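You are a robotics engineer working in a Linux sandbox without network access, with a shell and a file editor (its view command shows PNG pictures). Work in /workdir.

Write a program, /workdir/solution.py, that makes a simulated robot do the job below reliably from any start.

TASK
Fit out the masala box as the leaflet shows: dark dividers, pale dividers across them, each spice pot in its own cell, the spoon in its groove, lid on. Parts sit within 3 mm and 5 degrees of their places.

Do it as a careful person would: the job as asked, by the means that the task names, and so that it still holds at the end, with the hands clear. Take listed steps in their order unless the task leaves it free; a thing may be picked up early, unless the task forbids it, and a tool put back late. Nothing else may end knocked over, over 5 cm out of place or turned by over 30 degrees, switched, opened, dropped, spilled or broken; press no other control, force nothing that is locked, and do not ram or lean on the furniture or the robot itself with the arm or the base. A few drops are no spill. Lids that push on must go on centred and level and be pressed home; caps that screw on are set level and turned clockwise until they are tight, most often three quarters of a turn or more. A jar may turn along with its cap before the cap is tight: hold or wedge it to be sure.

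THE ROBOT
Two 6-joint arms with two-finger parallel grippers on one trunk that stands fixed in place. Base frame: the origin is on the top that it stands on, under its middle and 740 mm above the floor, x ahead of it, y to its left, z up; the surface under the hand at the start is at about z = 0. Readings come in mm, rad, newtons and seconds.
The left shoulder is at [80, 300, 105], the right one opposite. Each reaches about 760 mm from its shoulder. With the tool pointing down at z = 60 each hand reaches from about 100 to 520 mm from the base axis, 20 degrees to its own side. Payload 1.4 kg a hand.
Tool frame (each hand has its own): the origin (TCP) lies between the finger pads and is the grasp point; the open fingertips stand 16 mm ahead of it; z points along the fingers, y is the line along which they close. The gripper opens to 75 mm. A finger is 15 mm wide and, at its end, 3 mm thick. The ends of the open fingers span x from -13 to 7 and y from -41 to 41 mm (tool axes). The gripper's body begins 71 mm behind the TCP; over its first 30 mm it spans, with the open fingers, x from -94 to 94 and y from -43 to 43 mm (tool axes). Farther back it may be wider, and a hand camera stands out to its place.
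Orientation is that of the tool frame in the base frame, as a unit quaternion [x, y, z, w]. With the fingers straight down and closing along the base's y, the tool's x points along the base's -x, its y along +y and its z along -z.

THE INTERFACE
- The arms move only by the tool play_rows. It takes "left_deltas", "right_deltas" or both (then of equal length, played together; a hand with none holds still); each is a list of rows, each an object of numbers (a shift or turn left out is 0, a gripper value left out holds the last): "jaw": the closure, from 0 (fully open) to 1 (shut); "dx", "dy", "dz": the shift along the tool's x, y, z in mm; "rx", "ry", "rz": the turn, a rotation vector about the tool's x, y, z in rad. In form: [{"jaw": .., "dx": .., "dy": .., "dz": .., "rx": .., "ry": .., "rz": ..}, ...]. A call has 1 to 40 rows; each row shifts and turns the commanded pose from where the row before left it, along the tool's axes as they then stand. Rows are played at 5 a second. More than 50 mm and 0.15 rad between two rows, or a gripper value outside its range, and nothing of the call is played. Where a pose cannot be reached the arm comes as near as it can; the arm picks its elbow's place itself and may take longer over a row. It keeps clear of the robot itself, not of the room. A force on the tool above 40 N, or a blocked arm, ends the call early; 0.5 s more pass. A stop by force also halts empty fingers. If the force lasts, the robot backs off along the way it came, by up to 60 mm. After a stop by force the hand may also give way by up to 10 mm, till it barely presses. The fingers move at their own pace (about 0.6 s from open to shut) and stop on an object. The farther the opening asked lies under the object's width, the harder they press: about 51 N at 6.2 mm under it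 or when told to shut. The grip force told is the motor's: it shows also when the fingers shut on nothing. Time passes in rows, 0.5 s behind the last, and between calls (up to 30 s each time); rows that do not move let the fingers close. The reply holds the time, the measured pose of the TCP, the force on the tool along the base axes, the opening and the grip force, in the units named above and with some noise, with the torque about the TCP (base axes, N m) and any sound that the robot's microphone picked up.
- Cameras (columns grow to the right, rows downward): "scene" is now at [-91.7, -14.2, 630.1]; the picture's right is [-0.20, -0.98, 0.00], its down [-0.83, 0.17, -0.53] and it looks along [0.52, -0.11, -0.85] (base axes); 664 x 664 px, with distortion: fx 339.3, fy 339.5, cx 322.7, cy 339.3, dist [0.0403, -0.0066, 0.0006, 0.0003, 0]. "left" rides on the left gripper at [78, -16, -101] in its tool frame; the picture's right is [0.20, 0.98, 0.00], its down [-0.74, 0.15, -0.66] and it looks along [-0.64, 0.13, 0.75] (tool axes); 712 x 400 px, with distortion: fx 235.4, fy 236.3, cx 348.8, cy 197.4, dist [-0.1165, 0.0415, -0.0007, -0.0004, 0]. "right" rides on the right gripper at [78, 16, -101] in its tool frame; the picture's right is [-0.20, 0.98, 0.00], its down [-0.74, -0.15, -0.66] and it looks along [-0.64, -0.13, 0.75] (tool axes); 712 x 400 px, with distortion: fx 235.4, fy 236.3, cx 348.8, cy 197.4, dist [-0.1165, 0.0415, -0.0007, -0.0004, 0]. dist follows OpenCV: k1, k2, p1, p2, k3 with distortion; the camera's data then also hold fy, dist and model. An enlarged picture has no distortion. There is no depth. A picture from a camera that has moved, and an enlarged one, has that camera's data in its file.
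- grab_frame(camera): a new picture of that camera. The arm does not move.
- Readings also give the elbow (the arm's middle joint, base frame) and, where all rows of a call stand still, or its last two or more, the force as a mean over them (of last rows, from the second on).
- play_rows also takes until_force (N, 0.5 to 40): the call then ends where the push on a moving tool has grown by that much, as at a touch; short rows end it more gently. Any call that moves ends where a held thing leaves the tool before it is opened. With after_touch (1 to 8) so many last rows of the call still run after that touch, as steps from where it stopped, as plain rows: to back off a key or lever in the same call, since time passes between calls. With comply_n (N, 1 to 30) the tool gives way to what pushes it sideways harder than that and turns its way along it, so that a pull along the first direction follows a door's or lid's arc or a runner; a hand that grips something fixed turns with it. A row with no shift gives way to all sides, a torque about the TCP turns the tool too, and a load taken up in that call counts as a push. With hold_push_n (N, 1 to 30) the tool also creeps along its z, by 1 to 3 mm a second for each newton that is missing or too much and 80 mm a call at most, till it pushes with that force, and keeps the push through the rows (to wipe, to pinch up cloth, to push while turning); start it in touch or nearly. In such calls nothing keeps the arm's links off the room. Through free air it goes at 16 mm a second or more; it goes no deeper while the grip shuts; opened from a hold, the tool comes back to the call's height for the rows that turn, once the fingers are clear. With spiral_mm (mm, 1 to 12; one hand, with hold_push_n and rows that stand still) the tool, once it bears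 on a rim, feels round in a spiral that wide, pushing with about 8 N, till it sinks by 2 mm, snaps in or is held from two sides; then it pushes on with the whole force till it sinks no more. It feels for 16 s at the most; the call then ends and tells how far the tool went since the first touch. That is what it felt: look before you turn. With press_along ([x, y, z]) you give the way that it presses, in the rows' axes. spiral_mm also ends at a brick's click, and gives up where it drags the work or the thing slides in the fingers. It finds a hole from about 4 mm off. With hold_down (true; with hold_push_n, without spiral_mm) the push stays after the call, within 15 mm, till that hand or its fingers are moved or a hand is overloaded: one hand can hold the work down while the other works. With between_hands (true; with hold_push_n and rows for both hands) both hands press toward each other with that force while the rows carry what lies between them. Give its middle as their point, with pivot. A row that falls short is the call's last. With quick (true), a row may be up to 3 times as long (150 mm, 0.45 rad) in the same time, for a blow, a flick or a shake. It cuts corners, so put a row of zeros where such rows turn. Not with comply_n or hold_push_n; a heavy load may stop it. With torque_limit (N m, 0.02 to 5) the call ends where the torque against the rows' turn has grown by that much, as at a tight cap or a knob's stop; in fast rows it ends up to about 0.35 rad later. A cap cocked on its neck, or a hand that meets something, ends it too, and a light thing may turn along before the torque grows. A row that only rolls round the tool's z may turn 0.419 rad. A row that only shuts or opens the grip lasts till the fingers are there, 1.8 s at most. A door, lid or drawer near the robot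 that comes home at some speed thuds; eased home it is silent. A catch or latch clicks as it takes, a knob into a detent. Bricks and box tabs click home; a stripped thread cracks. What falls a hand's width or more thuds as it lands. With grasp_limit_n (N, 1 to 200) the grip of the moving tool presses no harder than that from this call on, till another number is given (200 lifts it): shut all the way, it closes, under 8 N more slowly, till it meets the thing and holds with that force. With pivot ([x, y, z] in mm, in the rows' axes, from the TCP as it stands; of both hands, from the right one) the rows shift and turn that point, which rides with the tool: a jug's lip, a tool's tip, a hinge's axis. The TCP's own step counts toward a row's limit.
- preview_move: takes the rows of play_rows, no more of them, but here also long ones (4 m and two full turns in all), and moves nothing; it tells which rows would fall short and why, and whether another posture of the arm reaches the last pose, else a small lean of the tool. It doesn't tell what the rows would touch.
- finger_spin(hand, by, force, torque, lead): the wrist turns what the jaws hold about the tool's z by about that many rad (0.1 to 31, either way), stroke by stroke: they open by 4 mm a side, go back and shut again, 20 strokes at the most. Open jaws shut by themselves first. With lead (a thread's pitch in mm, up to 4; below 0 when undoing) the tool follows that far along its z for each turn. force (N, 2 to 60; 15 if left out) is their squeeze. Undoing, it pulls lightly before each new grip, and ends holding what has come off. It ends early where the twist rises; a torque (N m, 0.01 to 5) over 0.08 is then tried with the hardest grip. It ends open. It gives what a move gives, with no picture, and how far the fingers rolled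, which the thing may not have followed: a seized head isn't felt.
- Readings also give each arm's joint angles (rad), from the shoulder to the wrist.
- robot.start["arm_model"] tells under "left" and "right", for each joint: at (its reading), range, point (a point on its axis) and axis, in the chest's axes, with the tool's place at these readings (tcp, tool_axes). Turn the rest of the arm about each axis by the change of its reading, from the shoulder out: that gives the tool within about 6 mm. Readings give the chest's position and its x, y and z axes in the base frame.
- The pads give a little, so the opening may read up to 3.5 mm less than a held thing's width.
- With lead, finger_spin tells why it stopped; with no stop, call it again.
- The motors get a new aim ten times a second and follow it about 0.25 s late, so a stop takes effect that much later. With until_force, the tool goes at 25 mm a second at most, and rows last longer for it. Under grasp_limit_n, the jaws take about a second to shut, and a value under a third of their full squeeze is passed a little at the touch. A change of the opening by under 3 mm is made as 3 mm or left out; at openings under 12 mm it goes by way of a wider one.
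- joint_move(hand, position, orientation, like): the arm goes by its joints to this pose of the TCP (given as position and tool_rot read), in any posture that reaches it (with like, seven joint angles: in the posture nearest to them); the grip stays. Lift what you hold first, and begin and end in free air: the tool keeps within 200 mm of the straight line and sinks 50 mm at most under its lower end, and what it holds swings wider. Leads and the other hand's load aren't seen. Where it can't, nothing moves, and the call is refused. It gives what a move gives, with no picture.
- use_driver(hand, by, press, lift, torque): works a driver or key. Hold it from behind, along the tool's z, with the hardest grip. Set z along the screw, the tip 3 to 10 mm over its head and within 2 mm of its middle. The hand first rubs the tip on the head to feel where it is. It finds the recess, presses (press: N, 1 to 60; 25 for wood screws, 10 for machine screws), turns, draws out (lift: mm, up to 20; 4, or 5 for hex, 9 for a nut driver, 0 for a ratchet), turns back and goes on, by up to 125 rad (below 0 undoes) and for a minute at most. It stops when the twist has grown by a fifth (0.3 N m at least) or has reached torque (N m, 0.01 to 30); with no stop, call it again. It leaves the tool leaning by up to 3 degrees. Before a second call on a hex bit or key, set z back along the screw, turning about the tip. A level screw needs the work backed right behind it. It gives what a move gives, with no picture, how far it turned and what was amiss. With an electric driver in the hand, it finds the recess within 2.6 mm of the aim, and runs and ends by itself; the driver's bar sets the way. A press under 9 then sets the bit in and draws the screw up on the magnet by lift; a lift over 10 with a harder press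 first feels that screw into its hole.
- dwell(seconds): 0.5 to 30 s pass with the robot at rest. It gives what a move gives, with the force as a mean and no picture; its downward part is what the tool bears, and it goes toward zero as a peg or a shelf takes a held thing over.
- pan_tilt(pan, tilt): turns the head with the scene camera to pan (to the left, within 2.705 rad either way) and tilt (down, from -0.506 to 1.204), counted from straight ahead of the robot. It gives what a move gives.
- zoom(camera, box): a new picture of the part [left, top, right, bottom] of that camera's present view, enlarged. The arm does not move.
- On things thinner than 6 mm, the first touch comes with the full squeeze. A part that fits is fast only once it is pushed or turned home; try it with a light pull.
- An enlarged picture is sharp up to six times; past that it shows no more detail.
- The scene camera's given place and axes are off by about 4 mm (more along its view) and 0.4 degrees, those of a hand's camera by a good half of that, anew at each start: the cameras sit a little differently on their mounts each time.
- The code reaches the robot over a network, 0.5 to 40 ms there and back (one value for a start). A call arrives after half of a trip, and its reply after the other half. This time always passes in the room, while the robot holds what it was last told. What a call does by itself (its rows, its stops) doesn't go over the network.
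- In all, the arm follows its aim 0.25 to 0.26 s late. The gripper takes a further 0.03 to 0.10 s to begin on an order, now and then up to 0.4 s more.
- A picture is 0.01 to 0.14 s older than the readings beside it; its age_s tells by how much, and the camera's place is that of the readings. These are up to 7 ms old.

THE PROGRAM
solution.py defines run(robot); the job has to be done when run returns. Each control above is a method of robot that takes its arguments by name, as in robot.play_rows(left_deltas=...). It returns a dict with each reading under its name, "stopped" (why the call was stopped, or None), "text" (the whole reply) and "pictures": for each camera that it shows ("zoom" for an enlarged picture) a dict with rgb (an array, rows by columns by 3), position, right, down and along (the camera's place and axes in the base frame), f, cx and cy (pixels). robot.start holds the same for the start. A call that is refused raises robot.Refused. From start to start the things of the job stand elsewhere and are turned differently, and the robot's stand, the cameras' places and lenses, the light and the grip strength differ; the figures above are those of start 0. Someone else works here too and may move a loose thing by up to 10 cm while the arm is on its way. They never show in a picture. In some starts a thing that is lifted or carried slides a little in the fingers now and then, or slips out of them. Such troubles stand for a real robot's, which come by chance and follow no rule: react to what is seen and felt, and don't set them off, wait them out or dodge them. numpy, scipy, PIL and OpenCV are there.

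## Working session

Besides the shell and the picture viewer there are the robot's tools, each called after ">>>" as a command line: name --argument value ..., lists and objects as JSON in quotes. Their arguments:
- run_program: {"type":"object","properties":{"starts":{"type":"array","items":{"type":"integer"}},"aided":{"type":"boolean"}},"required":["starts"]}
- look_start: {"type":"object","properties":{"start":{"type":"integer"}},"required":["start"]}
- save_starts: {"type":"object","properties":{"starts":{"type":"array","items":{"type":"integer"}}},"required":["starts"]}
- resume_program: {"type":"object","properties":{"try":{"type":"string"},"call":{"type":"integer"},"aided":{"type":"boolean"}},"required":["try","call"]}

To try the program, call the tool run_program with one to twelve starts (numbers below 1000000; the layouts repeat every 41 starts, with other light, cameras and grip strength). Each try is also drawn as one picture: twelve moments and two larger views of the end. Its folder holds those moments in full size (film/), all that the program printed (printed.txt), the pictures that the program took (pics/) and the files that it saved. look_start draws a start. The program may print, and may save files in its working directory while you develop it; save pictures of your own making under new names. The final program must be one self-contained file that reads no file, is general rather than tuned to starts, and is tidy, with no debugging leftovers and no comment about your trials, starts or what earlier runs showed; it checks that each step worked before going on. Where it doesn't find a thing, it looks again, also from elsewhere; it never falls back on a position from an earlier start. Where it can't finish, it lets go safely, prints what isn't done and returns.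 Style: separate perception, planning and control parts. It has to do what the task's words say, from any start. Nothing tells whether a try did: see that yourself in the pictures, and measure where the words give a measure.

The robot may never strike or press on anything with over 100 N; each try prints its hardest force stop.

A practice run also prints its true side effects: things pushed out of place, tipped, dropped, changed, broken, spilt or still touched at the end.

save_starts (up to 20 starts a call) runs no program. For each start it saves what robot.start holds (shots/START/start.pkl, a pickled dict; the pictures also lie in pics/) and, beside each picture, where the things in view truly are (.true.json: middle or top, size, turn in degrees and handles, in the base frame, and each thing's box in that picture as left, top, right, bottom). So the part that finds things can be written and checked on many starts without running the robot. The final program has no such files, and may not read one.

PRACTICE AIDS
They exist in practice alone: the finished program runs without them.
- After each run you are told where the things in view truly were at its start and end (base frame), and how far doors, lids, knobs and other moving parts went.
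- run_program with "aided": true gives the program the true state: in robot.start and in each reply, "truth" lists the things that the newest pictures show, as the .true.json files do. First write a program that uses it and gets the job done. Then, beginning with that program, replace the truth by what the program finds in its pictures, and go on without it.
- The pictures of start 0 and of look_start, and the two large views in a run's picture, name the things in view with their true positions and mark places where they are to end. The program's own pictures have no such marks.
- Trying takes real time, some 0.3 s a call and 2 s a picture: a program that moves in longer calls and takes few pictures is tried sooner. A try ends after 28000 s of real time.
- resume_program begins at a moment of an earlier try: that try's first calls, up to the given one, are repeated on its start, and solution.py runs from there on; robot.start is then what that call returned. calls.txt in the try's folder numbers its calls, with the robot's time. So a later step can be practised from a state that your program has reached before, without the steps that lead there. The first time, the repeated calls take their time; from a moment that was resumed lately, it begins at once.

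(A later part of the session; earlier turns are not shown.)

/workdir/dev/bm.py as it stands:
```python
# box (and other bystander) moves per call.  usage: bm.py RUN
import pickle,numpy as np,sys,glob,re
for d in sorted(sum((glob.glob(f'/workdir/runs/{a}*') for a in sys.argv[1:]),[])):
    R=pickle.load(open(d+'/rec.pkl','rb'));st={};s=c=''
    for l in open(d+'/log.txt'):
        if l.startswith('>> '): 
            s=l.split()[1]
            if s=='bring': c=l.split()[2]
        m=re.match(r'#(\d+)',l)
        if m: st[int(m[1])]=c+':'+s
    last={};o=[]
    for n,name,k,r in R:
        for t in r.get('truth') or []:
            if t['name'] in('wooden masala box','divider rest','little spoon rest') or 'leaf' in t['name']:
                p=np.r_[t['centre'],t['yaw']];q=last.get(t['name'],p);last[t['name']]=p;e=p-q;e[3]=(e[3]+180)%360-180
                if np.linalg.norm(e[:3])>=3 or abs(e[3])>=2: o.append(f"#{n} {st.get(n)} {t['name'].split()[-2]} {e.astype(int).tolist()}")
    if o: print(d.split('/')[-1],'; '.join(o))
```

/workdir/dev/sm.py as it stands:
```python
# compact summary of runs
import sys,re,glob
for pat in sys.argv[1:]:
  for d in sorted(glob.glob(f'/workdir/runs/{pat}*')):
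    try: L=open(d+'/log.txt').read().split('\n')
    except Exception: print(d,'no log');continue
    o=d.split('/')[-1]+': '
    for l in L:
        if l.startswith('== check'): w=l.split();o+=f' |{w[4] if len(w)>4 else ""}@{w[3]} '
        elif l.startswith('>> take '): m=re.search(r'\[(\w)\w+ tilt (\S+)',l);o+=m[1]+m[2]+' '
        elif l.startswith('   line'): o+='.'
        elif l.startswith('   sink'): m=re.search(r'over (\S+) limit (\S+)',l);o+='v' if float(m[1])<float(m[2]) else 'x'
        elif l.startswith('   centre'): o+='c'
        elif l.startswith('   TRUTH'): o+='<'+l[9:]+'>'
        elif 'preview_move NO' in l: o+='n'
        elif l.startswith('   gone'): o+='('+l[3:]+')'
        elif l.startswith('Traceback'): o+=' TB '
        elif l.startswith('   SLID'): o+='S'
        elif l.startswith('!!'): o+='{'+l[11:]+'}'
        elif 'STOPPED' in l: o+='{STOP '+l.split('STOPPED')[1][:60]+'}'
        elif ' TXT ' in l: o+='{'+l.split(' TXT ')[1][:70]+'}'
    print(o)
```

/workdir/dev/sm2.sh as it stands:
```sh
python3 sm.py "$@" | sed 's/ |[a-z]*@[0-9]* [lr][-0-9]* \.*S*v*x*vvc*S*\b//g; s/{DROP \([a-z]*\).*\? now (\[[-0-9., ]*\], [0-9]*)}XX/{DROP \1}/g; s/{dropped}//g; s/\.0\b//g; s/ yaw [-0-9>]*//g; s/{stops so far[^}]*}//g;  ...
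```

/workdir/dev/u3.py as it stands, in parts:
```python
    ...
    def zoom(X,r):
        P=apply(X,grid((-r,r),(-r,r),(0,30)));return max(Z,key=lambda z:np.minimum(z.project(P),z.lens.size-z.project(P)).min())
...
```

>>> run_program --starts '[134,205,219,224,225,226,231,235,241,242,243,244]' --aided true

```text
start 134: the program ran to its end; ended at 704 s after 797 calls; force stops 0; side effects: none; picture: runs/030_start134/film.png
truly, at the start (base frame, mm): wooden masala box middle [374.0, -262.0, 17.0], turned -93.0 degrees; dark divider middle [359.0, -7.0, 19.0], turned -6.0 degrees; pale divider middle [353.0, -63.0, 19.0], turned -6.0 degrees; dark divider middle [356.0, -35.0, 19.0], turned -6.0 degrees; pale divider middle [350.0, -91.0, 19.0], turned -6.0 degrees; red chilli pot middle [138.0, 154.0, 21.0], turned -171.0 degrees; green cardamom pot middle [179.0, -534.0, 21.0], turned -65.0 degrees; black mustard pot middle [183.0, 47.0, 21.0], turned 99.0 degrees; white salt pot middle [136.0, -46.0, 21.0], turned -64.0 degrees; brown cumin pot middle [151.0, -176.0, 21.0], turned 2.0 degrees; orange mace pot middle [327.0, 92.0, 21.0], turned -73.0 degrees; pink rose petal pot middle [600.0, 87.0, 21.0], turned 43.0 degrees; beige sesame pot middle [498.0, 99.0, 21.0], turned -129.0 degrees; little wooden spice spoon middle [217.0, -263.0, 16.0], turned -99.0 degrees; glazed masala box lid middle [423.0, -539.0, 28.0], turned 8.0 degrees; little spoon rest middle [217.0, -263.0, 6.0], turned -99.0 degrees
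truly, at the end (base frame, mm): wooden masala box middle [376.0, -262.0, 17.0], turned -93.0 degrees; dark divider middle [421.0, -264.0, 19.0], turned 88.0 degrees; pale divider middle [391.0, -291.0, 19.0], turned -3.0 degrees; dark divider middle [363.0, -261.0, 19.0], turned 88.0 degrees; pale divider middle [394.0, -234.0, 19.0], turned -3.0 degrees; yellow turmeric pot middle [454.0, -207.0, 27.0], turned 4.0 degrees; red chilli pot middle [450.0, -266.0, 27.0], turned 127.0 degrees; green cardamom pot middle [448.0, -322.0, 27.0], turned 81.0 degrees; black mustard pot middle [394.0, -204.0, 27.0], turned 37.0 degrees; white salt pot middle [393.0, -262.0, 27.0], turned -97.0 degrees; brown cumin pot middle [390.0, -320.0, 27.0], turned -60.0 degrees; orange mace pot middle [336.0, -202.0, 27.0], turned -105.0 degrees; pink rose petal pot middle [334.0, -260.0, 27.0], turned -125.0 degrees; beige sesame pot middle [332.0, -320.0, 27.0], turned -132.0 degrees; glazed masala box lid middle [377.0, -262.0, 52.0], turned 87.0 degrees
The masala box is fitted out.
calls 797 real 1288s

start 205: the program ran to its end; ended at 591 s after 634 calls; force stops 0; side effects: none; picture: runs/030_start205/film.png
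truly, at the start (base frame, mm): wooden masala box middle [369.0, -158.0, 17.0], turned -91.0 degrees; dark divider middle [441.0, 98.0, 19.0], turned 9.0 degrees; pale divider middle [450.0, 43.0, 19.0], turned 9.0 degrees; dark divider middle [446.0, 70.0, 19.0], turned 9.0 degrees; pale divider middle [455.0, 15.0, 19.0], turned 9.0 degrees; yellow turmeric pot middle [104.0, -153.0, 21.0], turned 123.0 degrees; red chilli pot middle [203.0, 40.0, 21.0], turned -93.0 degrees; green cardamom pot middle [149.0, -452.0, 21.0], turned 129.0 degrees; black mustard pot middle [619.0, 171.0, 21.0], turned 142.0 degrees; white salt pot middle [305.0, 198.0, 21.0], turned 161.0 degrees; brown cumin pot middle [205.0, -313.0, 21.0], turned 161.0 degrees; orange mace pot middle [343.0, 339.0, 21.0], turned 31.0 degrees; pink rose petal pot middle [86.0, 122.0, 21.0], turned 58.0 degrees; beige sesame pot middle [290.0, 99.0, 21.0], turned 94.0 degrees; little wooden spice spoon middle [193.0, -209.0, 16.0], turned -70.0 degrees; glazed masala box lid middle [427.0, -430.0, 28.0], turned 15.0 degrees
truly, at the end (base frame, mm): wooden masala box middle [373.0, -158.0, 17.0], turned -90.0 degrees; dark divider middle [360.0, -158.0, 19.0], turned -90.0 degrees; pale divider middle [389.0, -187.0, 19.0], turned -1.0 degrees; dark divider middle [418.0, -159.0, 19.0], turned 90.0 degrees; pale divider middle [390.0, -130.0, 19.0], turned 0.0 degrees; yellow turmeric pot middle [446.0, -101.0, 27.0], turned -175.0 degrees; red chilli pot middle [446.0, -159.0, 27.0], turned 102.0 degrees; green cardamom pot middle [447.0, -217.0, 27.0], turned 129.0 degrees; black mustard pot middle [390.0, -101.0, 27.0], turned 128.0 degrees; white salt pot middle [390.0, -159.0, 27.0],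 turned 146.0 degrees; brown cumin pot middle [389.0, -216.0, 27.0], turned -109.0 degrees; orange mace pot middle [331.0, -101.0, 27.0], turned -15.0 degrees; pink rose petal pot middle [331.0, -157.0, 27.0], turned 13.0 degrees; beige sesame pot middle [331.0, -216.0, 27.0], turned 79.0 degrees; little wooden spice spoon middle [283.0, -157.0, 24.0], turned -91.0 degrees; glazed masala box lid middle [374.0, -158.0, 52.0], turned 90.0 degrees
The masala box is fitted out.
calls 634 real 1043s

start 219: the program ran to its end; ended at 572 s after 646 calls; force stops 0; side effects: none; picture: runs/030_start219/film.png
truly, at the start (base frame, mm): wooden masala box middle [420.0, -82.0, 17.0], turned -84.0 degrees; dark divider middle [346.0, 192.0, 19.0], turned -13.0 degrees; pale divider middle [333.0, 137.0, 19.0], turned -13.0 degrees; dark divider middle [340.0, 164.0, 19.0], turned -13.0 degrees; pale divider middle [327.0, 110.0, 19.0], turned -13.0 degrees; yellow turmeric pot middle [133.0, -493.0, 21.0], turned 168.0 degrees; red chilli pot middle [248.0, 46.0, 21.0], turned -178.0 degrees; green cardamom pot middle [262.0, -256.0, 21.0], turned -79.0 degrees; black mustard pot middle [499.0, 174.0, 21.0], turned -67.0 degrees; white salt pot middle [418.0, 283.0, 21.0], turned -174.0 degrees; brown cumin pot middle [500.0, -257.0, 21.0], turned 41.0 degrees; orange mace pot middle [119.0, -67.0, 21.0], turned 1.0 degrees; pink rose petal pot middle [310.0, 351.0, 21.0], turned -23.0 degrees; beige sesame pot middle [124.0, 176.0, 21.0], turned 169.0 degrees; little wooden spice spoon middle [244.0, -131.0, 16.0], turned -116.0 degrees; glazed masala box lid middle [497.0, -482.0, 28.0], turned -111.0 degrees
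truly, at the end (base frame, mm): wooden masala box middle [420.0, -80.0, 17.0], turned -83.0 degrees; dark divider middle [465.0, -75.0, 19.0], turned -83.0 degrees; pale divider middle [433.0, -50.0, 19.0], turned 7.0 degrees; dark divider middle [407.0, -81.0, 19.0], turned -83.0 degrees; pale divider middle [440.0, -107.0, 19.0], turned 6.0 degrees; yellow turmeric pot middle [486.0, -14.0, 27.0], turned -50.0 degrees; red chilli pot middle [494.0, -71.0, 27.0], turned -172.0 degrees; green cardamom pot middle [500.0, -129.0, 27.0], turned 18.0 degrees; black mustard pot middle [430.0, -20.0, 27.0], turned -76.0 degrees; white salt pot middle [435.0, -78.0, 27.0], turned 148.0 degrees; brown cumin pot middle [441.0, -136.0, 27.0], turned 93.0 degrees; orange mace pot middle [372.0, -28.0, 27.0], turned -53.0 degrees; pink rose petal pot middle [379.0, -85.0, 27.0], turned -76.0 degrees; beige sesame pot middle [385.0, -142.0, 27.0], turned 100.0 degrees; little wooden spice spoon middle [330.0, -91.0, 24.0], turned -84.0 degrees; glazed masala box lid middle [420.0, -80.0, 52.0], turned -83.0 degrees
The masala box is fitted out.
calls 646 real 1046s

start 224: the program ran to its end; ended at 662 s after 733 calls; force stops 0; side effects: none; picture: runs/030_start224/film.png
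truly, at the start (base frame, mm): wooden masala box middle [390.0, -242.0, 17.0], turned -87.0 degrees; dark divider middle [407.0, -22.0, 19.0], turned 8.0 degrees; pale divider middle [415.0, -78.0, 19.0], turned 8.0 degrees; dark divider middle [411.0, -50.0, 19.0], turned 8.0 degrees; pale divider middle [419.0, -105.0, 19.0], turned 8.0 degrees; yellow turmeric pot middle [113.0, -424.0, 21.0], turned -27.0 degrees; red chilli pot middle [240.0, -63.0, 21.0], turned 30.0 degrees; green cardamom pot middle [151.0, -574.0, 21.0], turned -105.0 degrees; black mustard pot middle [374.0, 235.0, 21.0], turned -135.0 degrees; white salt pot middle [312.0, 126.0, 21.0], turned 139.0 degrees; brown cumin pot middle [201.0, -455.0, 21.0], turned 166.0 degrees; orange mace pot middle [144.0, -159.0, 21.0], turned 145.0 degrees; pink rose petal pot middle [228.0, 33.0, 21.0], turned -43.0 degrees; beige sesame pot middle [568.0, 95.0, 21.0], turned 40.0 degrees; little wooden spice spoon middle [216.0, -175.0, 16.0], turned -80.0 degrees; glazed masala box lid middle [351.0, -517.0, 28.0], turned 2.0 degrees
truly, at the end (base frame, mm): wooden masala box middle [391.0, -240.0, 17.0], turned -87.0 degrees; dark divider middle [436.0, -237.0, 19.0], turned 93.0 degrees; pale divider middle [409.0, -268.0, 19.0], turned 3.0 degrees; dark divider middle [378.0, -241.0, 19.0], turned -87.0 degrees; pale divider middle [406.0, -210.0, 19.0], turned 3.0 degrees; yellow turmeric pot middle [461.0, -179.0, 27.0], turned 6.0 degrees; red chilli pot middle [463.0, -236.0, 27.0], turned -117.0 degrees; green cardamom pot middle [468.0, -294.0, 27.0], turned -147.0 degrees; black mustard pot middle [403.0, -181.0, 27.0], turned -146.0 degrees; white salt pot middle [408.0, -239.0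, 27.0], turned 127.0 degrees; brown cumin pot middle [411.0, -297.0, 27.0], turned -169.0 degrees; orange mace pot middle [347.0, -184.0, 27.0], turned 148.0 degrees; pink rose petal pot middle [349.0, -242.0, 27.0], turned -151.0 degrees; beige sesame pot middle [351.0, -299.0, 27.0], turned -107.0 degrees; little wooden spice spoon middle [302.0, -245.0, 24.0], turned -88.0 degrees; glazed masala box lid middle [392.0, -239.0, 52.0], turned 93.0 degrees
The masala box is fitted out.
calls 733 real 1198s

start 225: the program ran to its end; ended at 611 s after 647 calls; force stops 0; side effects: none; picture: runs/030_start225/film.png
truly, at the start (base frame, mm): wooden masala box middle [412.0, 47.0, 17.0], turned -85.0 degrees; dark divider middle [415.0, 293.0, 19.0], turned -11.0 degrees; pale divider middle [404.0, 238.0, 19.0], turned -11.0 degrees; dark divider middle [410.0, 265.0, 19.0], turned -11.0 degrees; pale divider middle [399.0, 210.0, 19.0], turned -11.0 degrees; yellow turmeric pot middle [248.0, -169.0, 21.0], turned -89.0 degrees; red chilli pot middle [377.0, 440.0, 21.0], turned -158.0 degrees; green cardamom pot middle [411.0, -394.0, 21.0], turned 91.0 degrees; black mustard pot middle [236.0, 183.0, 21.0], turned -129.0 degrees; white salt pot middle [618.0, 293.0, 21.0], turned -95.0 degrees; brown cumin pot middle [108.0, -149.0, 21.0], turned 51.0 degrees; orange mace pot middle [140.0, -64.0, 21.0], turned -78.0 degrees; pink rose petal pot middle [456.0, 516.0, 21.0], turned -15.0 degrees; beige sesame pot middle [174.0, 288.0, 21.0], turned 8.0 degrees; little wooden spice spoon middle [237.0, 70.0, 16.0], turned -77.0 degrees; glazed masala box lid middle [438.0, -212.0, 28.0], turned 1.0 degrees
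truly, at the end (base frame, mm): wooden masala box middle [410.0, 51.0, 17.0], turned -85.0 degrees; dark divider middle [455.0, 54.0, 19.0], turned -85.0 degrees; pale divider middle [429.0, 23.0, 19.0], turned 5.0 degrees; dark divider middle [397.0, 49.0, 19.0], turned -85.0 degrees; pale divider middle [424.0, 80.0, 19.0], turned 5.0 degrees; yellow turmeric pot middle [477.0, 114.0, 27.0], turned -39.0 degrees; red chilli pot middle [484.0, 56.0, 27.0], turned 132.0 degrees; green cardamom pot middle [489.0, -1.0, 27.0], turned 170.0 degrees; black mustard pot middle [421.0, 109.0, 27.0], turned 100.0 degrees; white salt pot middle [425.0, 52.0, 27.0], turned -118.0 degrees; brown cumin pot middle [432.0, -6.0, 27.0], turned 116.0 degrees; orange mace pot middle [363.0, 103.0, 27.0], turned 18.0 degrees; pink rose petal pot middle [368.0, 47.0, 27.0], turned -180.0 degrees; beige sesame pot middle [373.0, -12.0, 27.0], turned -123.0 degrees; little wooden spice spoon middle [320.0, 43.0, 24.0], turned -85.0 degrees; glazed masala box lid middle [411.0, 50.0, 52.0], turned 95.0 degrees
The masala box is fitted out.
calls 647 real 1093s

start 226: the program ran to its end; ended at 653 s after 714 calls; force stops 0; side effects: none; picture: runs/030_start226/film.png
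truly, at the start (base frame, mm): wooden masala box middle [411.0, -112.0, 17.0], turned -95.0 degrees; dark divider middle [441.0, 134.0, 19.0], turned -8.0 degrees; pale divider middle [433.0, 78.0, 19.0], turned -8.0 degrees; dark divider middle [437.0, 106.0, 19.0], turned -8.0 degrees; pale divider middle [429.0, 50.0, 19.0], turned -8.0 degrees; yellow turmeric pot middle [164.0, -208.0, 21.0], turned -2.0 degrees; red chilli pot middle [271.0, 99.0, 21.0], turned -78.0 degrees; green cardamom pot middle [264.0, -405.0, 21.0], turned 180.0 degrees; black mustard pot middle [299.0, 246.0, 21.0], turned 127.0 degrees; white salt pot middle [562.0, 307.0, 21.0], turned -134.0 degrees; brown cumin pot middle [186.0, -526.0, 21.0], turned 178.0 degrees; orange mace pot middle [104.0, 30.0, 21.0], turned -11.0 degrees; pink rose petal pot middle [499.0, 219.0, 21.0], turned 180.0 degrees; beige sesame pot middle [380.0, 297.0, 21.0], turned -101.0 degrees; little wooden spice spoon middle [203.0, -96.0, 16.0], turned -119.0 degrees; glazed masala box lid middle [420.0, -350.0, 28.0], turned 0.0 degrees
truly, at the end (base frame, mm): wooden masala box middle [411.0, -111.0, 17.0], turned -95.0 degrees; dark divider middle [398.0, -110.0, 19.0], turned -95.0 degrees; pale divider middle [430.0, -83.0, 19.0], turned -5.0 degrees; dark divider middle [457.0, -115.0, 19.0], turned 85.0 degrees; pale divider middle [425.0, -142.0, 19.0], turned -5.0 degrees; yellow turmeric pot middle [491.0, -59.0, 27.0], turned 143.0 degrees; red chilli pot middle [485.0, -117.0, 27.0], turned -84.0 degrees; green cardamom pot middle [481.0, -176.0, 27.0], turned 115.0 degrees; black mustard pot middle [433.0, -55.0, 27.0], turned 91.0 degrees; white salt pot middle [427.0, -111.0,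 27.0], turned 175.0 degrees; brown cumin pot middle [423.0, -171.0, 27.0], turned -83.0 degrees; orange mace pot middle [375.0, -49.0, 27.0], turned 59.0 degrees; pink rose petal pot middle [370.0, -109.0, 27.0], turned 144.0 degrees; beige sesame pot middle [364.0, -164.0, 27.0], turned -166.0 degrees; glazed masala box lid middle [412.0, -111.0, 52.0], turned 85.0 degrees
The masala box is fitted out.
calls 714 real 1161s

start 231: the program ran to its end; ended at 557 s after 595 calls; force stops 0; side effects: none; picture: runs/030_start231/film.png
truly, at the start (base frame, mm): wooden masala box middle [388.0, 52.0, 17.0], turned -94.0 degrees; dark divider middle [436.0, 287.0, 19.0], turned -6.0 degrees; pale divider middle [431.0, 231.0, 19.0], turned -6.0 degrees; dark divider middle [434.0, 259.0, 19.0], turned -6.0 degrees; pale divider middle [428.0, 204.0, 19.0], turned -6.0 degrees; yellow turmeric pot middle [233.0, -193.0, 21.0], turned -165.0 degrees; red chilli pot middle [469.0, 356.0, 21.0], turned -171.0 degrees; green cardamom pot middle [132.0, -187.0, 21.0], turned 44.0 degrees; black mustard pot middle [389.0, 357.0, 21.0], turned 1.0 degrees; white salt pot middle [315.0, 437.0, 21.0], turned -100.0 degrees; brown cumin pot middle [134.0, -7.0, 21.0], turned -13.0 degrees; orange mace pot middle [209.0, 216.0, 21.0], turned 30.0 degrees; pink rose petal pot middle [211.0, 308.0, 21.0], turned 137.0 degrees; beige sesame pot middle [577.0, 312.0, 21.0], turned 6.0 degrees; little wooden spice spoon middle [198.0, 103.0, 16.0], turned -58.0 degrees; glazed masala box lid middle [433.0, -201.0, 28.0], turned -2.0 degrees
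truly, at the end (base frame, mm): wooden masala box middle [387.0, 52.0, 17.0], turned -95.0 degrees; dark divider middle [432.0, 48.0, 19.0], turned -95.0 degrees; pale divider middle [406.0, 79.0, 19.0], turned -5.0 degrees; dark divider middle [374.0, 52.0, 19.0], turned -95.0 degrees; pale divider middle [401.0, 21.0, 19.0], turned -5.0 degrees; yellow turmeric pot middle [465.0, 104.0, 27.0], turned -110.0 degrees; red chilli pot middle [462.0, 47.0, 27.0], turned 108.0 degrees; green cardamom pot middle [457.0, -11.0, 27.0], turned 114.0 degrees; black mustard pot middle [407.0, 108.0, 27.0], turned -33.0 degrees; white salt pot middle [403.0, 50.0, 27.0], turned -179.0 degrees; brown cumin pot middle [399.0, -7.0, 27.0], turned -47.0 degrees; orange mace pot middle [350.0, 112.0, 27.0], turned 25.0 degrees; pink rose petal pot middle [345.0, 54.0, 27.0], turned -48.0 degrees; beige sesame pot middle [341.0, -3.0, 27.0], turned -44.0 degrees; little wooden spice spoon middle [298.0, 58.0, 24.0], turned -95.0 degrees; glazed masala box lid middle [388.0, 52.0, 52.0], turned 85.0 degrees
The masala box is fitted out.
calls 595 real 996s

start 235: the program ran to its end; ended at 609 s after 634 calls; force stops 0; side effects: none; picture: runs/030_start235/film.png
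truly, at the start (base frame, mm): wooden masala box middle [417.0, -50.0, 17.0], turned -100.0 degrees; dark divider middle [448.0, 184.0, 19.0], turned -7.0 degrees; pale divider middle [441.0, 128.0, 19.0], turned -7.0 degrees; dark divider middle [444.0, 156.0, 19.0], turned -7.0 degrees; pale divider middle [438.0, 100.0, 19.0], turned -7.0 degrees; yellow turmeric pot middle [134.0, 5.0, 21.0], turned 8.0 degrees; red chilli pot middle [375.0, 280.0, 21.0], turned 117.0 degrees; green cardamom pot middle [219.0, -338.0, 21.0], turned -89.0 degrees; black mustard pot middle [222.0, 361.0, 21.0], turned -48.0 degrees; white salt pot middle [460.0, 399.0, 21.0], turned -176.0 degrees; brown cumin pot middle [164.0, -225.0, 21.0], turned -6.0 degrees; orange mace pot middle [287.0, 248.0, 21.0], turned -60.0 degrees; pink rose petal pot middle [205.0, 99.0, 21.0], turned -16.0 degrees; beige sesame pot middle [489.0, 311.0, 21.0], turned 4.0 degrees; little wooden spice spoon middle [219.0, -47.0, 16.0], turned -108.0 degrees; glazed masala box lid middle [399.0, -348.0, 28.0], turned -79.0 degrees
truly, at the end (base frame, mm): wooden masala box middle [418.0, -49.0, 17.0], turned -100.0 degrees; dark divider middle [462.0, -57.0, 19.0], turned -100.0 degrees; pale divider middle [429.0, -81.0, 19.0], turned -10.0 degrees; dark divider middle [405.0, -47.0, 19.0], turned -100.0 degrees; pale divider middle [439.0, -24.0, 19.0], turned -9.0 degrees; yellow turmeric pot middle [500.0, -6.0, 27.0], turned -32.0 degrees; red chilli pot middle [490.0, -63.0, 27.0], turned 47.0 degrees; green cardamom pot middle [481.0, -119.0, 27.0], turned -113.0 degrees; black mustard pot middle [442.0, 5.0, 27.0], turned 152.0 degrees; white salt pot middle [433.0, -53.0, 27.0],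 turned 114.0 degrees; brown cumin pot middle [424.0, -110.0, 27.0], turned 29.0 degrees; orange mace pot middle [386.0, 14.0, 27.0], turned -100.0 degrees; pink rose petal pot middle [376.0, -43.0, 27.0], turned -56.0 degrees; beige sesame pot middle [367.0, -99.0, 27.0], turned -52.0 degrees; glazed masala box lid middle [418.0, -49.0, 52.0], turned -100.0 degrees
The masala box is fitted out.
calls 634 real 1063s

start 241: the program ran to its end; ended at 685 s after 782 calls; force stops 0; side effects: none; picture: runs/030_start241/film.png
truly, at the start (base frame, mm): wooden masala box middle [428.0, 51.0, 17.0], turned -91.0 degrees; dark divider middle [377.0, 318.0, 19.0], turned 8.0 degrees; pale divider middle [384.0, 263.0, 19.0], turned 8.0 degrees; dark divider middle [380.0, 290.0, 19.0], turned 8.0 degrees; pale divider middle [388.0, 235.0, 19.0], turned 8.0 degrees; yellow turmeric pot middle [210.0, -294.0, 21.0], turned -17.0 degrees; red chilli pot middle [602.0, 371.0, 21.0], turned 174.0 degrees; green cardamom pot middle [248.0, -64.0, 21.0], turned 155.0 degrees; black mustard pot middle [143.0, 94.0, 21.0], turned 154.0 degrees; white salt pot middle [478.0, 493.0, 21.0], turned 16.0 degrees; brown cumin pot middle [335.0, -114.0, 21.0], turned -82.0 degrees; orange mace pot middle [91.0, 7.0, 21.0], turned 99.0 degrees; pink rose petal pot middle [279.0, 393.0, 21.0], turned 13.0 degrees; beige sesame pot middle [377.0, 415.0, 21.0], turned -96.0 degrees; little wooden spice spoon middle [237.0, 94.0, 16.0], turned -97.0 degrees; glazed masala box lid middle [419.0, -288.0, 28.0], turned 0.0 degrees
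truly, at the end (base frame, mm): wooden masala box middle [429.0, 51.0, 17.0], turned -91.0 degrees; dark divider middle [474.0, 50.0, 19.0], turned -91.0 degrees; pale divider middle [444.0, 22.0, 19.0], turned -1.0 degrees; dark divider middle [415.0, 52.0, 19.0], turned -91.0 degrees; pale divider middle [445.0, 80.0, 19.0], turned -1.0 degrees; yellow turmeric pot middle [505.0, 107.0, 27.0], turned 56.0 degrees; red chilli pot middle [503.0, 50.0, 27.0], turned 98.0 degrees; green cardamom pot middle [502.0, -9.0, 27.0], turned 153.0 degrees; black mustard pot middle [447.0, 109.0, 27.0], turned -162.0 degrees; white salt pot middle [444.0, 50.0, 27.0], turned -60.0 degrees; brown cumin pot middle [443.0, -8.0, 27.0], turned -68.0 degrees; orange mace pot middle [389.0, 109.0, 27.0], turned 143.0 degrees; pink rose petal pot middle [388.0, 51.0, 27.0], turned -153.0 degrees; beige sesame pot middle [386.0, -6.0, 27.0], turned -171.0 degrees; little wooden spice spoon middle [339.0, 53.0, 24.0], turned -92.0 degrees; glazed masala box lid middle [430.0, 52.0, 52.0], turned 89.0 degrees
The masala box is fitted out.
calls 782 real 1252s

start 242: the program ran to its end; ended at 530 s after 592 calls; force stops 0; side effects: none; picture: runs/030_start242/film.png
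truly, at the start (base frame, mm): wooden masala box middle [441.0, 44.0, 17.0], turned -1.0 degrees; dark divider middle [408.0, 297.0, 19.0], turned 24.0 degrees; pale divider middle [430.0, 246.0, 19.0], turned 24.0 degrees; dark divider middle [419.0, 271.0, 19.0], turned 24.0 degrees; pale divider middle [441.0, 220.0, 19.0], turned 24.0 degrees; yellow turmeric pot middle [145.0, -35.0, 21.0], turned -103.0 degrees; red chilli pot middle [229.0, 232.0, 21.0], turned -101.0 degrees; green cardamom pot middle [217.0, -114.0, 21.0], turned -6.0 degrees; black mustard pot middle [296.0, -35.0, 21.0], turned 5.0 degrees; white salt pot middle [392.0, 386.0, 21.0], turned -172.0 degrees; brown cumin pot middle [182.0, -218.0, 21.0], turned -160.0 degrees; orange mace pot middle [161.0, 420.0, 21.0], turned -101.0 degrees; pink rose petal pot middle [607.0, 359.0, 21.0], turned -155.0 degrees; beige sesame pot middle [461.0, 518.0, 21.0], turned 78.0 degrees; little wooden spice spoon middle [282.0, 125.0, 16.0], turned -80.0 degrees; glazed masala box lid middle [399.0, -236.0, 28.0], turned -2.0 degrees
truly, at the end (base frame, mm): wooden masala box middle [442.0, 48.0, 17.0], turned 0.0 degrees; dark divider middle [443.0, 93.0, 19.0], turned 0.0 degrees; pale divider middle [472.0, 64.0, 19.0], turned -90.0 degrees; dark divider middle [443.0, 35.0, 19.0], turned 0.0 degrees; pale divider middle [413.0, 63.0, 19.0], turned -90.0 degrees; yellow turmeric pot middle [385.0, 121.0, 27.0], turned -133.0 degrees; red chilli pot middle [442.0, 121.0, 27.0], turned -145.0 degrees; green cardamom pot middle [501.0, 120.0, 27.0], turned 54.0 degrees; black mustard pot middle [384.0, 64.0, 27.0], turned -25.0 degrees; white salt pot middle [442.0, 63.0, 27.0], turned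 117.0 degrees; brown cumin pot middle [500.0, 64.0, 27.0], turned -130.0 degrees; orange mace pot middle [385.0, 5.0, 27.0], turned 50.0 degrees; pink rose petal pot middle [443.0, 5.0, 27.0], turned 160.0 degrees; beige sesame pot middle [500.0, 6.0, 27.0], turned 4.0 degrees; little wooden spice spoon middle [443.0, -42.0, 24.0], turned 0.0 degrees; glazed masala box lid middle [443.0, 47.0, 52.0], turned 0.0 degrees
The masala box is fitted out.
calls 592 real 944s

start 243: the program ran to its end; ended at 567 s after 657 calls; force stops 0; side effects: none; picture: runs/030_start243/film.png
truly, at the start (base frame, mm): wooden masala box middle [389.0, 44.0, 17.0], turned -88.0 degrees; dark divider middle [421.0, 265.0, 19.0], turned -8.0 degrees; pale divider middle [414.0, 209.0, 19.0], turned -8.0 degrees; dark divider middle [417.0, 237.0, 19.0], turned -8.0 degrees; pale divider middle [410.0, 181.0, 19.0], turned -8.0 degrees; yellow turmeric pot middle [137.0, -205.0, 21.0], turned -28.0 degrees; red chilli pot middle [243.0, 262.0, 21.0], turned 86.0 degrees; green cardamom pot middle [224.0, -156.0, 21.0], turned -165.0 degrees; black mustard pot middle [157.0, 220.0, 21.0], turned -75.0 degrees; white salt pot middle [395.0, 349.0, 21.0], turned -47.0 degrees; brown cumin pot middle [135.0, -52.0, 21.0], turned 4.0 degrees; orange mace pot middle [586.0, 453.0, 21.0], turned -161.0 degrees; pink rose petal pot middle [329.0, 486.0, 21.0], turned -113.0 degrees; beige sesame pot middle [496.0, 340.0, 21.0], turned 145.0 degrees; little wooden spice spoon middle [239.0, 54.0, 16.0], turned -87.0 degrees; glazed masala box lid middle [406.0, -193.0, 28.0], turned 2.0 degrees
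truly, at the end (base frame, mm): wooden masala box middle [388.0, 45.0, 17.0], turned -88.0 degrees; dark divider middle [434.0, 47.0, 19.0], turned -88.0 degrees; pale divider middle [405.0, 16.0, 19.0], turned 2.0 degrees; dark divider middle [376.0, 44.0, 19.0], turned -88.0 degrees; pale divider middle [404.0, 75.0, 19.0], turned 2.0 degrees; yellow turmeric pot middle [461.0, 105.0, 27.0], turned 79.0 degrees; red chilli pot middle [462.0, 47.0, 27.0], turned -1.0 degrees; green cardamom pot middle [465.0, -11.0, 27.0], turned -117.0 degrees; black mustard pot middle [403.0, 104.0, 27.0], turned -89.0 degrees; white salt pot middle [403.0, 45.0, 27.0], turned -90.0 degrees; brown cumin pot middle [406.0, -12.0, 27.0], turned 35.0 degrees; orange mace pot middle [343.0, 101.0, 27.0], turned 156.0 degrees; pink rose petal pot middle [346.0, 44.0, 27.0], turned 173.0 degrees; beige sesame pot middle [347.0, -14.0, 27.0], turned 102.0 degrees; little wooden spice spoon middle [297.0, 43.0, 24.0], turned -88.0 degrees; glazed masala box lid middle [389.0, 46.0, 52.0], turned 92.0 degrees
The masala box is fitted out.
calls 657 real 1025s

start 244: the program ran to its end; ended at 555 s after 608 calls; force stops 0; side effects: none; picture: runs/030_start244/film.png
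truly, at the start (base frame, mm): wooden masala box middle [373.0, -26.0, 17.0], turned -93.0 degrees; dark divider middle [417.0, 210.0, 19.0], turned 26.0 degrees; pale divider middle [441.0, 159.0, 19.0], turned 26.0 degrees; dark divider middle [429.0, 185.0, 19.0], turned 26.0 degrees; pale divider middle [453.0, 134.0, 19.0], turned 26.0 degrees; yellow turmeric pot middle [168.0, -200.0, 21.0], turned 177.0 degrees; red chilli pot middle [280.0, 129.0, 21.0], turned 19.0 degrees; black mustard pot middle [360.0, 357.0, 21.0], turned 77.0 degrees; white salt pot middle [270.0, 239.0, 21.0], turned 151.0 degrees; brown cumin pot middle [373.0, -196.0, 21.0], turned 26.0 degrees; orange mace pot middle [153.0, -5.0, 21.0], turned 6.0 degrees; pink rose petal pot middle [275.0, 339.0, 21.0], turned 89.0 degrees; beige sesame pot middle [599.0, 280.0, 21.0], turned 33.0 degrees; little wooden spice spoon middle [218.0, -64.0, 16.0], turned -94.0 degrees; glazed masala box lid middle [385.0, -414.0, 28.0], turned -120.0 degrees; divider rest middle [435.0, 172.0, 8.0], turned -64.0 degrees
truly, at the end (base frame, mm): wooden masala box middle [374.0, -24.0, 17.0], turned -93.0 degrees; dark divider middle [419.0, -27.0, 19.0], turned -93.0 degrees; pale divider middle [388.0, -54.0, 19.0], turned -3.0 degrees; dark divider middle [361.0, -24.0, 19.0], turned -93.0 degrees; pale divider middle [392.0, 4.0, 19.0], turned -3.0 degrees; yellow turmeric pot middle [453.0, 29.0, 27.0], turned -157.0 degrees; red chilli pot middle [448.0, -29.0, 27.0], turned 14.0 degrees; green cardamom pot middle [443.0, -87.0, 27.0], turned -82.0 degrees; black mustard pot middle [394.0, 32.0, 27.0], turned 28.0 degrees; white salt pot middle [391.0, -26.0, 27.0], turned 102.0 degrees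; brown cumin pot middle [386.0, -83.0, 27.0], turned 52.0 degrees; orange mace pot middle [336.0, 35.0, 27.0], turned 62.0 degrees; pink rose petal pot middle [333.0, -22.0, 27.0], turned 9.0 degrees; beige sesame pot middle [329.0, -80.0, 27.0], turned -16.0 degrees; little wooden spice spoon middle [285.0, -20.0, 24.0], turned -93.0 degrees; glazed masala box lid middle [375.0, -24.0, 52.0], turned -93.0 degrees
The masala box is fitted out.
calls 608 real 975s
```

```bash
cd /workdir/dev; python3 pchk.py 030 | cut -c1-200; python3 bm.py 030 | cut -c1-300; for d in ../runs/030*; do sh sm2.sh $(basename $d) | cut -c1-900; done
```

```text
030_start134 n=15 P(>3)=0.00 pots mean [-0.1  0.1] beige[2.  0.4] green[-1.2  0.4] yellow[-0.3  1.2]
030_start205 n=15 P(>3)=0.00 pots mean [ 0.2 -0.2] yellow[ 0.2 -1.5] red[ 0.2 -1.1] orange[ 0.9 -0.5]
030_start219 n=15 P(>3)=0.00 pots mean [-0.1 -0.3] brown[ 0.  -1.8] white[-0.3 -1. ] yellow[-0.  -0.9]
030_start224 n=15 P(>3)=0.00 pots mean [-0.  -0.4] red[-0.  -2.1] beige[-1.  -1.3] yellow[ 0.9 -1. ]
030_start225 n=15 P(>3)=0.00 pots mean [ 0.6 -0.4] yellow[ 0.5 -1.8] orange[ 1.6 -0.5] beige[ 1.1 -0.5]
030_start226 n=15 P(>3)=0.00 pots mean [-0.1  0.3] pink[1.5 0.6] white[-1.3 -0.4] beige[-1.1 -0.6]
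030_start231 n=15 P(>3)=0.00 pots mean [-0.1  0. ] red[-1.4  0.8] spoon[0.9 1. ] green[-1.1  0.6]
030_start235 n=15 P(>3)=0.00 pots mean [ 0.7 -0.3] yellow[ 1.4 -0.4] red[ 1.3 -0.6] black[ 0.3 -1.3]
030_start241 n=15 P(>3)=0.00 pots mean [0.4 0.3] pink[1.  1.1] orange[0.9 0.8] white[ 0.8 -0.9]
030_start242 n=15 P(>3)=0.00 pots mean [ 0.1 -0.5] green[ 0.7 -1.7] spoon[0.5 0.8] pink[ 0.6 -0.7]
030_start243 n=15 P(>3)=0.00 pots mean [ 0.1 -0.3] orange[ 0.6 -1.6] white[ 0.5 -1.3] beige[-0.4 -1.1]
030_start244 n=15 P(>3)=0.00 pots mean [0.4 0.2] green[ 0.6 -1.7] yellow[0.2 1.5] spoon[0.8 1.1]
pots 108 [0.18, -0.11] [0.65, 0.76]
030_start242 #282 green:insert masala [0, 3, 0, 0]
030_start134:  |yellow@317 r0 <yellow turmeric pot [146, -362, 21] -> [163, -288, 21] tilt 0>{the yellow pot is not where it was}nnnr-10 ...xvvccc |pink@599 l36 r8 ...vvc
030_start205: 
030_start219:  |black@320 l23 ....vxvcc |white@362 l30 ....vxvc |lid@599 r16 <glazed masala box lid [497, -483, 28] -> [440, -564, 28] tilt 0>{the lid is not where it was}r16 ....vv
030_start224:  |brown@446 r8 {SLIP}{stopped in row 7 (right hand): the held thing left the tool; the commanded pose is now the measured one}r8 ....vvccc |pink@539 r8 {SLIP}{stopped in row 4 (right hand): the held thing left the tool; the commanded pose is now the measured one}r8 ....vvc |beige@597 l30 r8 .....vvcSSS
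030_start225:  |pink@464 l8 <pink rose petal pot [456, 516, 21] -> [388, 478, 21] tilt 0>{the pink pot is not where it was}l0 ...vvc |beige@509 l0 r16 ...vvcccS
030_start226:  |beige@553 l36 .....vxvcccSSSS
030_start231:  |spoon@523 l0 S...vvc
030_start235:  |red@527 r23 ...vxvcS
030_start241: 
030_start242:  |white@317 l16 <white salt pot [392, 386, 21] -> [361, 427, 21] tilt 0>{the white pot is not where it was}<white salt pot [361, 427, 21] -> [338, 459, 21] tilt 0>l16 ....vvcc |beige@467 l30 ...vxvcSSS
030_start243: 
030_start244: 
```

```bash
cd /workdir/runs; for r in 030_start241 030_start134 030_start224; do echo $r; grep "^== check" $r/log.txt | awk '{printf "%s:%s ",$4,$5}'; echo; done; awk '/^== check/{exit} {print}' 030_start241/log.txt | grep -v "^#.*zoom\|preview_move" | cut -c1-110 | awk '/fit/{ if($2=="POT" && $3<"sc=0.5") next} {print}' | head -70
```

```text
030_start241
35:dark 88:dark 126:pale 156:pale 245:yellow 292:red 334:green 379:black 418:white 454:brown 498:orange 543:pink 586:beige 620:yellow 656:green 696:spoon 743:lid 
030_start134
101:dark 142:dark 213:pale 253:pale 317:yellow 400:red 430:green 460:black 490:white 527:brown 562:orange 599:pink 674:beige 722:spoon 762:lid 
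030_start224
34:dark 80:dark 126:pale 156:pale 235:yellow 272:red 317:green 349:black 406:white 446:brown 508:orange 539:pink 597:beige 659:spoon 702:lid 
>> prepare 
#1 t=0.0 grab_frame ['left']
   fit1 fing sc=0.86 n=336 moved=[ 0.8 -0.3 -1.5 -0.   0.2  0. ] at=[398.1 295.9 118.4 179.9 179.1]
#3 t=0.0 grab_frame ['right']
   fit2 fing sc=0.82 n=336 moved=[-0.7  2.9  3.9 -0.   0.1 -0.1] at=[ 397.7 -294.   117.7  180.   178.2]
#5 t=0.0 grab_frame ['scene']
   fit3 BOX sc=0.28 n=836 moved=[ 3.  19.7  1.1  0.3  0.   0.1] at=[-180.3 -220.     1.1  -89.9    0.3]
   fit4 BOX sc=0.22 n=987 moved=[32.6 -5.6 -4.5 -0.1 -0.5  0.1] at=[-167.4 -222.6   -4.5    0.1    0.5]
   fit5 BOX sc=0.28 n=862 moved=[ -1.9 -16.5  -2.2  -0.1  -0.1   0.1] at=[-183.5 -218.9   -2.2   90.1    0.2]
   fit6 BOX sc=0.23 n=944 moved=[-30.8   5.5  -3.5  -0.    0.4   0.2] at=[-169.2 -222.5   -3.5 -179.8    0.4]
   fit7 BOX sc=0.78 n=1364 moved=[-1.1 -7.3 -0.4  0.1  0.1 -1.1] at=[428.7  51.1  -0.4 -91.1   0.1]
   fit8 BOX sc=0.38 n=1342 moved=[-21.1  17.1  -3.9   0.    0.1  -1.1] at=[414.9  67.1  -3.9  -1.1   0.1]
   fit9 BOX sc=0.57 n=1368 moved=[ 1.1  7.3 -0.3 -0.1 -0.  -1.1] at=[428.7  51.1  -0.3  88.9   0.1]
   fit10 BOX sc=0.33 n=1363 moved=[ 15.  -17.1  -3.2  -0.2  -0.1  -1.1] at=[421.   67.1  -3.2 178.9   0.2]
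   fit11 LEAFLET sc=0.91 n=233 moved=[-11.    8.8   2.   -0.    0.   -0.5] at=[562.4  49.8   7.3  -0.5  30. ]
   fit12 LID sc=0.76 n=951 moved=[ 3.  -3.5  0.7 -0.1 -0.1  0.1] at=[ 418.  -288.5    0.7 -179.9    0.2]
   fit13 RACK+4 sc=0.85 n=1500 moved=[-1.4 -2.5 -0.7 -0.  -0.1  1.7] at=[380.9 275.3  -0.7   7.7   0.1]
   fit14 SPOON_REST+1 sc=0.47 n=472 moved=[ 1.6 -0.5 -0.6 -0.1 -0.  -0.5] at=[235.7  90.5  -0.6  83.5   0.1]
   fit15 SPOON_REST+1 sc=0.68 n=468 moved=[-3.5  1.1 -1.6  0.1 -0.  -0.5] at=[236.4  92.4  -1.6 -96.5   0.1]
   fit16 POT sc=0.67 n=271 moved=[ 1.7  1.1 -4.6 -0.1  0.1  0. ] at=[143.7  93.1  -4.6   0.    0.2]
   colour black [  26.8   -2.6 -121.1] gaps 0.7 7.9
   fit17 POT sc=0.82 n=273 moved=[ 3.2 -0.8 -3.6  0.1  0.  -0. ] at=[ 337.2 -115.8   -3.6   -0.     0.1]
   colour brown [ 56.4 -29.8 -60. ] gaps 0.7 5.7
   fit18 POT sc=0.72 n=272 moved=[-0.9  1.1 -3.5 -0.  -0.1  0. ] at=[249.1 -65.9  -3.5   0.    0.1]
   colour green [  1.4 -64.2 -17.1] gaps 0.7 10.9
   fit19 POT sc=0.57 n=269 moved=[ 3.6 -0.2 -3.5 -0.1  0.1 -0. ] at=[91.6  4.8 -3.5 -0.   0.2]
   colour orange [ 80.9 -51.2 -99.5] gaps 2.9 6.4
   fit21 POT sc=0.72 n=178 moved=[ 1.   8.5 -1.8 -0.1 -0.1  0.2] at=[377.  415.5  -1.8   0.2   0.1]
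   colour beige [ 35.  -21.9 -29.3] gaps 1.4 5.0
   fit25 POT sc=0.82 n=274 moved=[ 1.5 -3.  -4.2  0.  -0.  -0. ] at=[ 212.5 -298.    -4.2   -0.     0. ]
   colour yellow [  53.2 -147.5   -0.5] gaps 1.2 10.1
>> park 
#25 t=15.4 joint_move 
#27 t=20.0 play_rows l n=20 jaw=[]  p=[317.9 298.9 504.7] F=[ 1.  -2.4 -1.2] op=75.0 g=0.1
#28 t=20.7 joint_move 
#30 t=25.3 play_rows r n=20 jaw=[]  p=[ 318.5 -297.   503.5] F=[ 1.3 -1.1 -1.4] op=75.0 g=0.0
#31 t=0.0 grab_frame ['scene']
   fit30 POT sc=0.73 n=274 moved=[ 2.4  2.4 -4.1 -0.1 -0.   0. ] at=[279.4 394.4  -4.1   0.    0.1]
   colour pink [ 81.3  21.9 -71.1] gaps 0.9 8.7
   fit31 POT sc=0.76 n=274 moved=[ 6.4  3.4 -2.8 -0.  -0.  -0. ] at=[478.4 494.4  -2.8  -0.    0. ]
   colour white [24.4 -0.2  8.3] gaps 0.3 5.1
   fit33 POT sc=0.77 n=275 moved=[ 3.5  2.2 -3.6 -0.1 -0.   0. ] at=[604.5 373.2  -3.6   0.    0.1]
   colour red [ 138.5   -9.8 -121. ] gaps 1.2 9.6
>> fit_out 
```

```bash
cd /workdir/runs; awk '/^== check/{exit} {print}' 030_start134/log.txt | grep -v "^#.*zoom\|preview_move" | cut -c1-110 | awk '/fit/{ if($3<"sc=0.5") next} {print}' | tail -32; grep "^   review\|^   inspect" 030_start241/log.txt | grep "yellow\|green"
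```

```text
   fit19 POT sc=0.72 n=272 moved=[ 2.4  1.2 -4.1  0.1  0.1  0. ] at=[ 150.4 -176.8   -4.1    0.     0.1]
   colour brown [ 55.3 -29.4 -73.9] gaps 0.4 5.8
   fit20 POT sc=0.73 n=271 moved=[ 7.6 -0.  -8.9 -0.1  0.   0. ] at=[137.6 -46.   -8.9   0.    0.1]
   colour white [24.  -0.9 10.5] gaps 0.2 5.1
   fit21 POT sc=0.78 n=274 moved=[ 4.7  1.9 -3.8 -0.  -0.   0.1] at=[602.7  87.9  -3.8   0.1   0. ]
   colour pink [ 83.5  23.6 -45.5] gaps 1.1 9.0
   fit22 POT sc=0.68 n=272 moved=[ 1.7  0.7 -4.8 -0.1  0.1  0. ] at=[137.7 155.7  -4.8   0.    0.1]
   colour red [ 125.9   -7.9 -122. ] gaps 0.3 8.6
   fit23 POT sc=0.80 n=273 moved=[ 3.6  1.  -4.8 -0.   0.1  0. ] at=[328.6  93.   -4.8   0.    0.1]
   colour orange [ 91.7 -69.5 -66.7] gaps 0.5 9.5
>> park 
#26 t=14.7 joint_move 
#28 t=19.7 play_rows l n=22 jaw=[]  p=[314.6 297.7 506.5] F=[ 0.8 -1.7  1.8] op=75.1 g=0.0
#29 t=20.4 joint_move 
#31 t=25.1 play_rows r n=20 jaw=[]  p=[ 317.8 -298.   506.7] F=[-0.8  4.8  6.6] op=75.1 g=0.1
#32 t=0.0 grab_frame ['scene']
   fit30 LEAFLET sc=0.95 n=293 moved=[-9.8  6.7  2.9  0.1 -0.   0.6] at=[ 561.  -249.3    7.4    0.7   30. ]
   fit31 LID sc=0.73 n=1096 moved=[-2.3  2.7  0.6  0.1  0.   2.5] at=[ 421.5 -538.6    0.6    8.5    0.1]
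#44 t=32.5 pan_tilt 
#45 t=0.0 grab_frame ['scene']
#56 t=37.9 pan_tilt 
#57 t=0.0 grab_frame ['scene']
#70 t=45.9 play_rows l n=18 jaw=[0.0]  p=[489.4 300.3 202.6] F=[10.8 -0.9  7. ] op=75.1 g=0.1
#71 t=0.0 grab_frame ['left']
#84 t=52.9 play_rows l n=12 jaw=[0.0]  p=[280.  298.5 200.4] F=[4.  1.3 3.5] op=75.1 g=0.0
#85 t=0.0 grab_frame ['left']
#98 t=60.9 play_rows l n=15 jaw=[0.0]  p=[310.3   4.  201.2] F=[ 3.  -5.2  4.7] op=75.1 g=0.0
#99 t=0.0 grab_frame ['left']
   fit82 POT sc=0.73 n=172 moved=[  0.5 -12.3  -3.7   0.2  -0.7  -0.1] at=[ 208.5 -544.3   -3.7   -0.1    0.7]
   colour green [  1.6 -63.7 -33.1] gaps 1.5 11.0
   fit83 POT sc=0.72 n=274 moved=[-1.7 -6.1 -2.6  0.1 -0.4 -0.2] at=[ 164.3 -379.1   -2.6   -0.2    0.4]
   colour yellow [  49.4 -129.9  -22.6] gaps 1.0 8.5
   inspect yellow pot [-0.   1.9 -0.   0.  -0.   0. ]
   inspect green pot [-1.3  1.3 -0.3 -0.1  0.   0. ]
   review yellow pot [-0.2  1.2 -0.1  0.1  0.1  0. ]
   review green pot [-0.6 -0.  -0.   0.   0.1  0. ]
   inspect yellow pot [-0.1 -0.  -0.5  0.1  0.1 -0. ]
   review yellow pot [-0.3  0.4 -0.   0.1  0.1  0. ]
   review green pot [-0.7  0.1 -0.   0.   0.1  0. ]
   inspect green pot [-0.1 -0.5 -0.4 -0.1 -0.1  0. ]
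   review yellow pot [-0.3  0.6 -0.   0.1  0.  -0. ]
   review green pot [-0.6  0.  -0.   0.   0.2  0. ]
```

```bash
cd /workdir/runs; for r in 027* 028* 029* 030*; do n=$(grep -c "^== check" $r/log.txt); if [ $n -gt 15 ]; then echo $r $(grep "^== check" $r/log.txt | awk '{printf "%s ",$5}'); fi; done; ls -d 027* 028* 029* 030* | wc -l; ls 009_start8* | head
```

```text
027_start119 dark dark pale pale yellow red green black white brown orange pink beige yellow spoon spoon lid
027_start120 dark dark pale pale yellow red green black white brown orange pink beige black spoon lid
027_start121 dark dark pale pale yellow red green black white brown orange pink beige spoon lid lid
027_start55 dark dark pale pale yellow red green black white brown orange pink beige spoon lid lid
027_start85 dark dark pale pale yellow red green black white brown orange pink beige spoon spoon lid
028_start134 dark dark pale pale yellow red green black white brown orange pink beige yellow spoon lid
028_start136 dark dark pale pale yellow red green black white brown orange pink beige yellow spoon lid
029_start189 dark dark pale pale yellow red green black white brown orange pink beige spoon spoon lid
030_start226 dark dark pale pale yellow red green black white brown orange pink beige spoon lid lid
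030_start235 dark dark pale pale yellow red green black white brown orange pink beige red spoon lid
030_start241 dark dark pale pale yellow red green black white brown orange pink beige yellow green spoon lid
48
```

```bash
cd /workdir/runs; ls -d 009* | head -3; ls $(ls -d 009* | head -1) | head -30; find . -name "*leaf*" | head -3
```

```text
009_start0
009_start12
009_start15
calls.txt
e.pkl
film
film.png
pics
printed.txt
solution.py
```

```bash
cd /workdir/runs; ls 009_start0/pics | grep png | tr '\n' ' '; python3 - <<'E'
import cv2,glob,numpy as np
fs=[f for f in sorted(glob.glob('/workdir/runs/009_start0/pics/*zoom.png'))]
best=max(fs,key=lambda f:(cv2.imread(f).min(2)>150).mean()); print(best); cv2.imwrite('/workdir/dev/a.png',cv2.imread(best))
E
```

```text
000_left.png 000_right.png 000_scene.png 001_zoom.png 002_zoom.png 005_scene.png 006_zoom.png 007_zoom.png 008_zoom.png 009_zoom.png 010_zoom.png 011_zoom.png 012_zoom.png /workdir/runs/009_start0/pics/008_zoom.png
```

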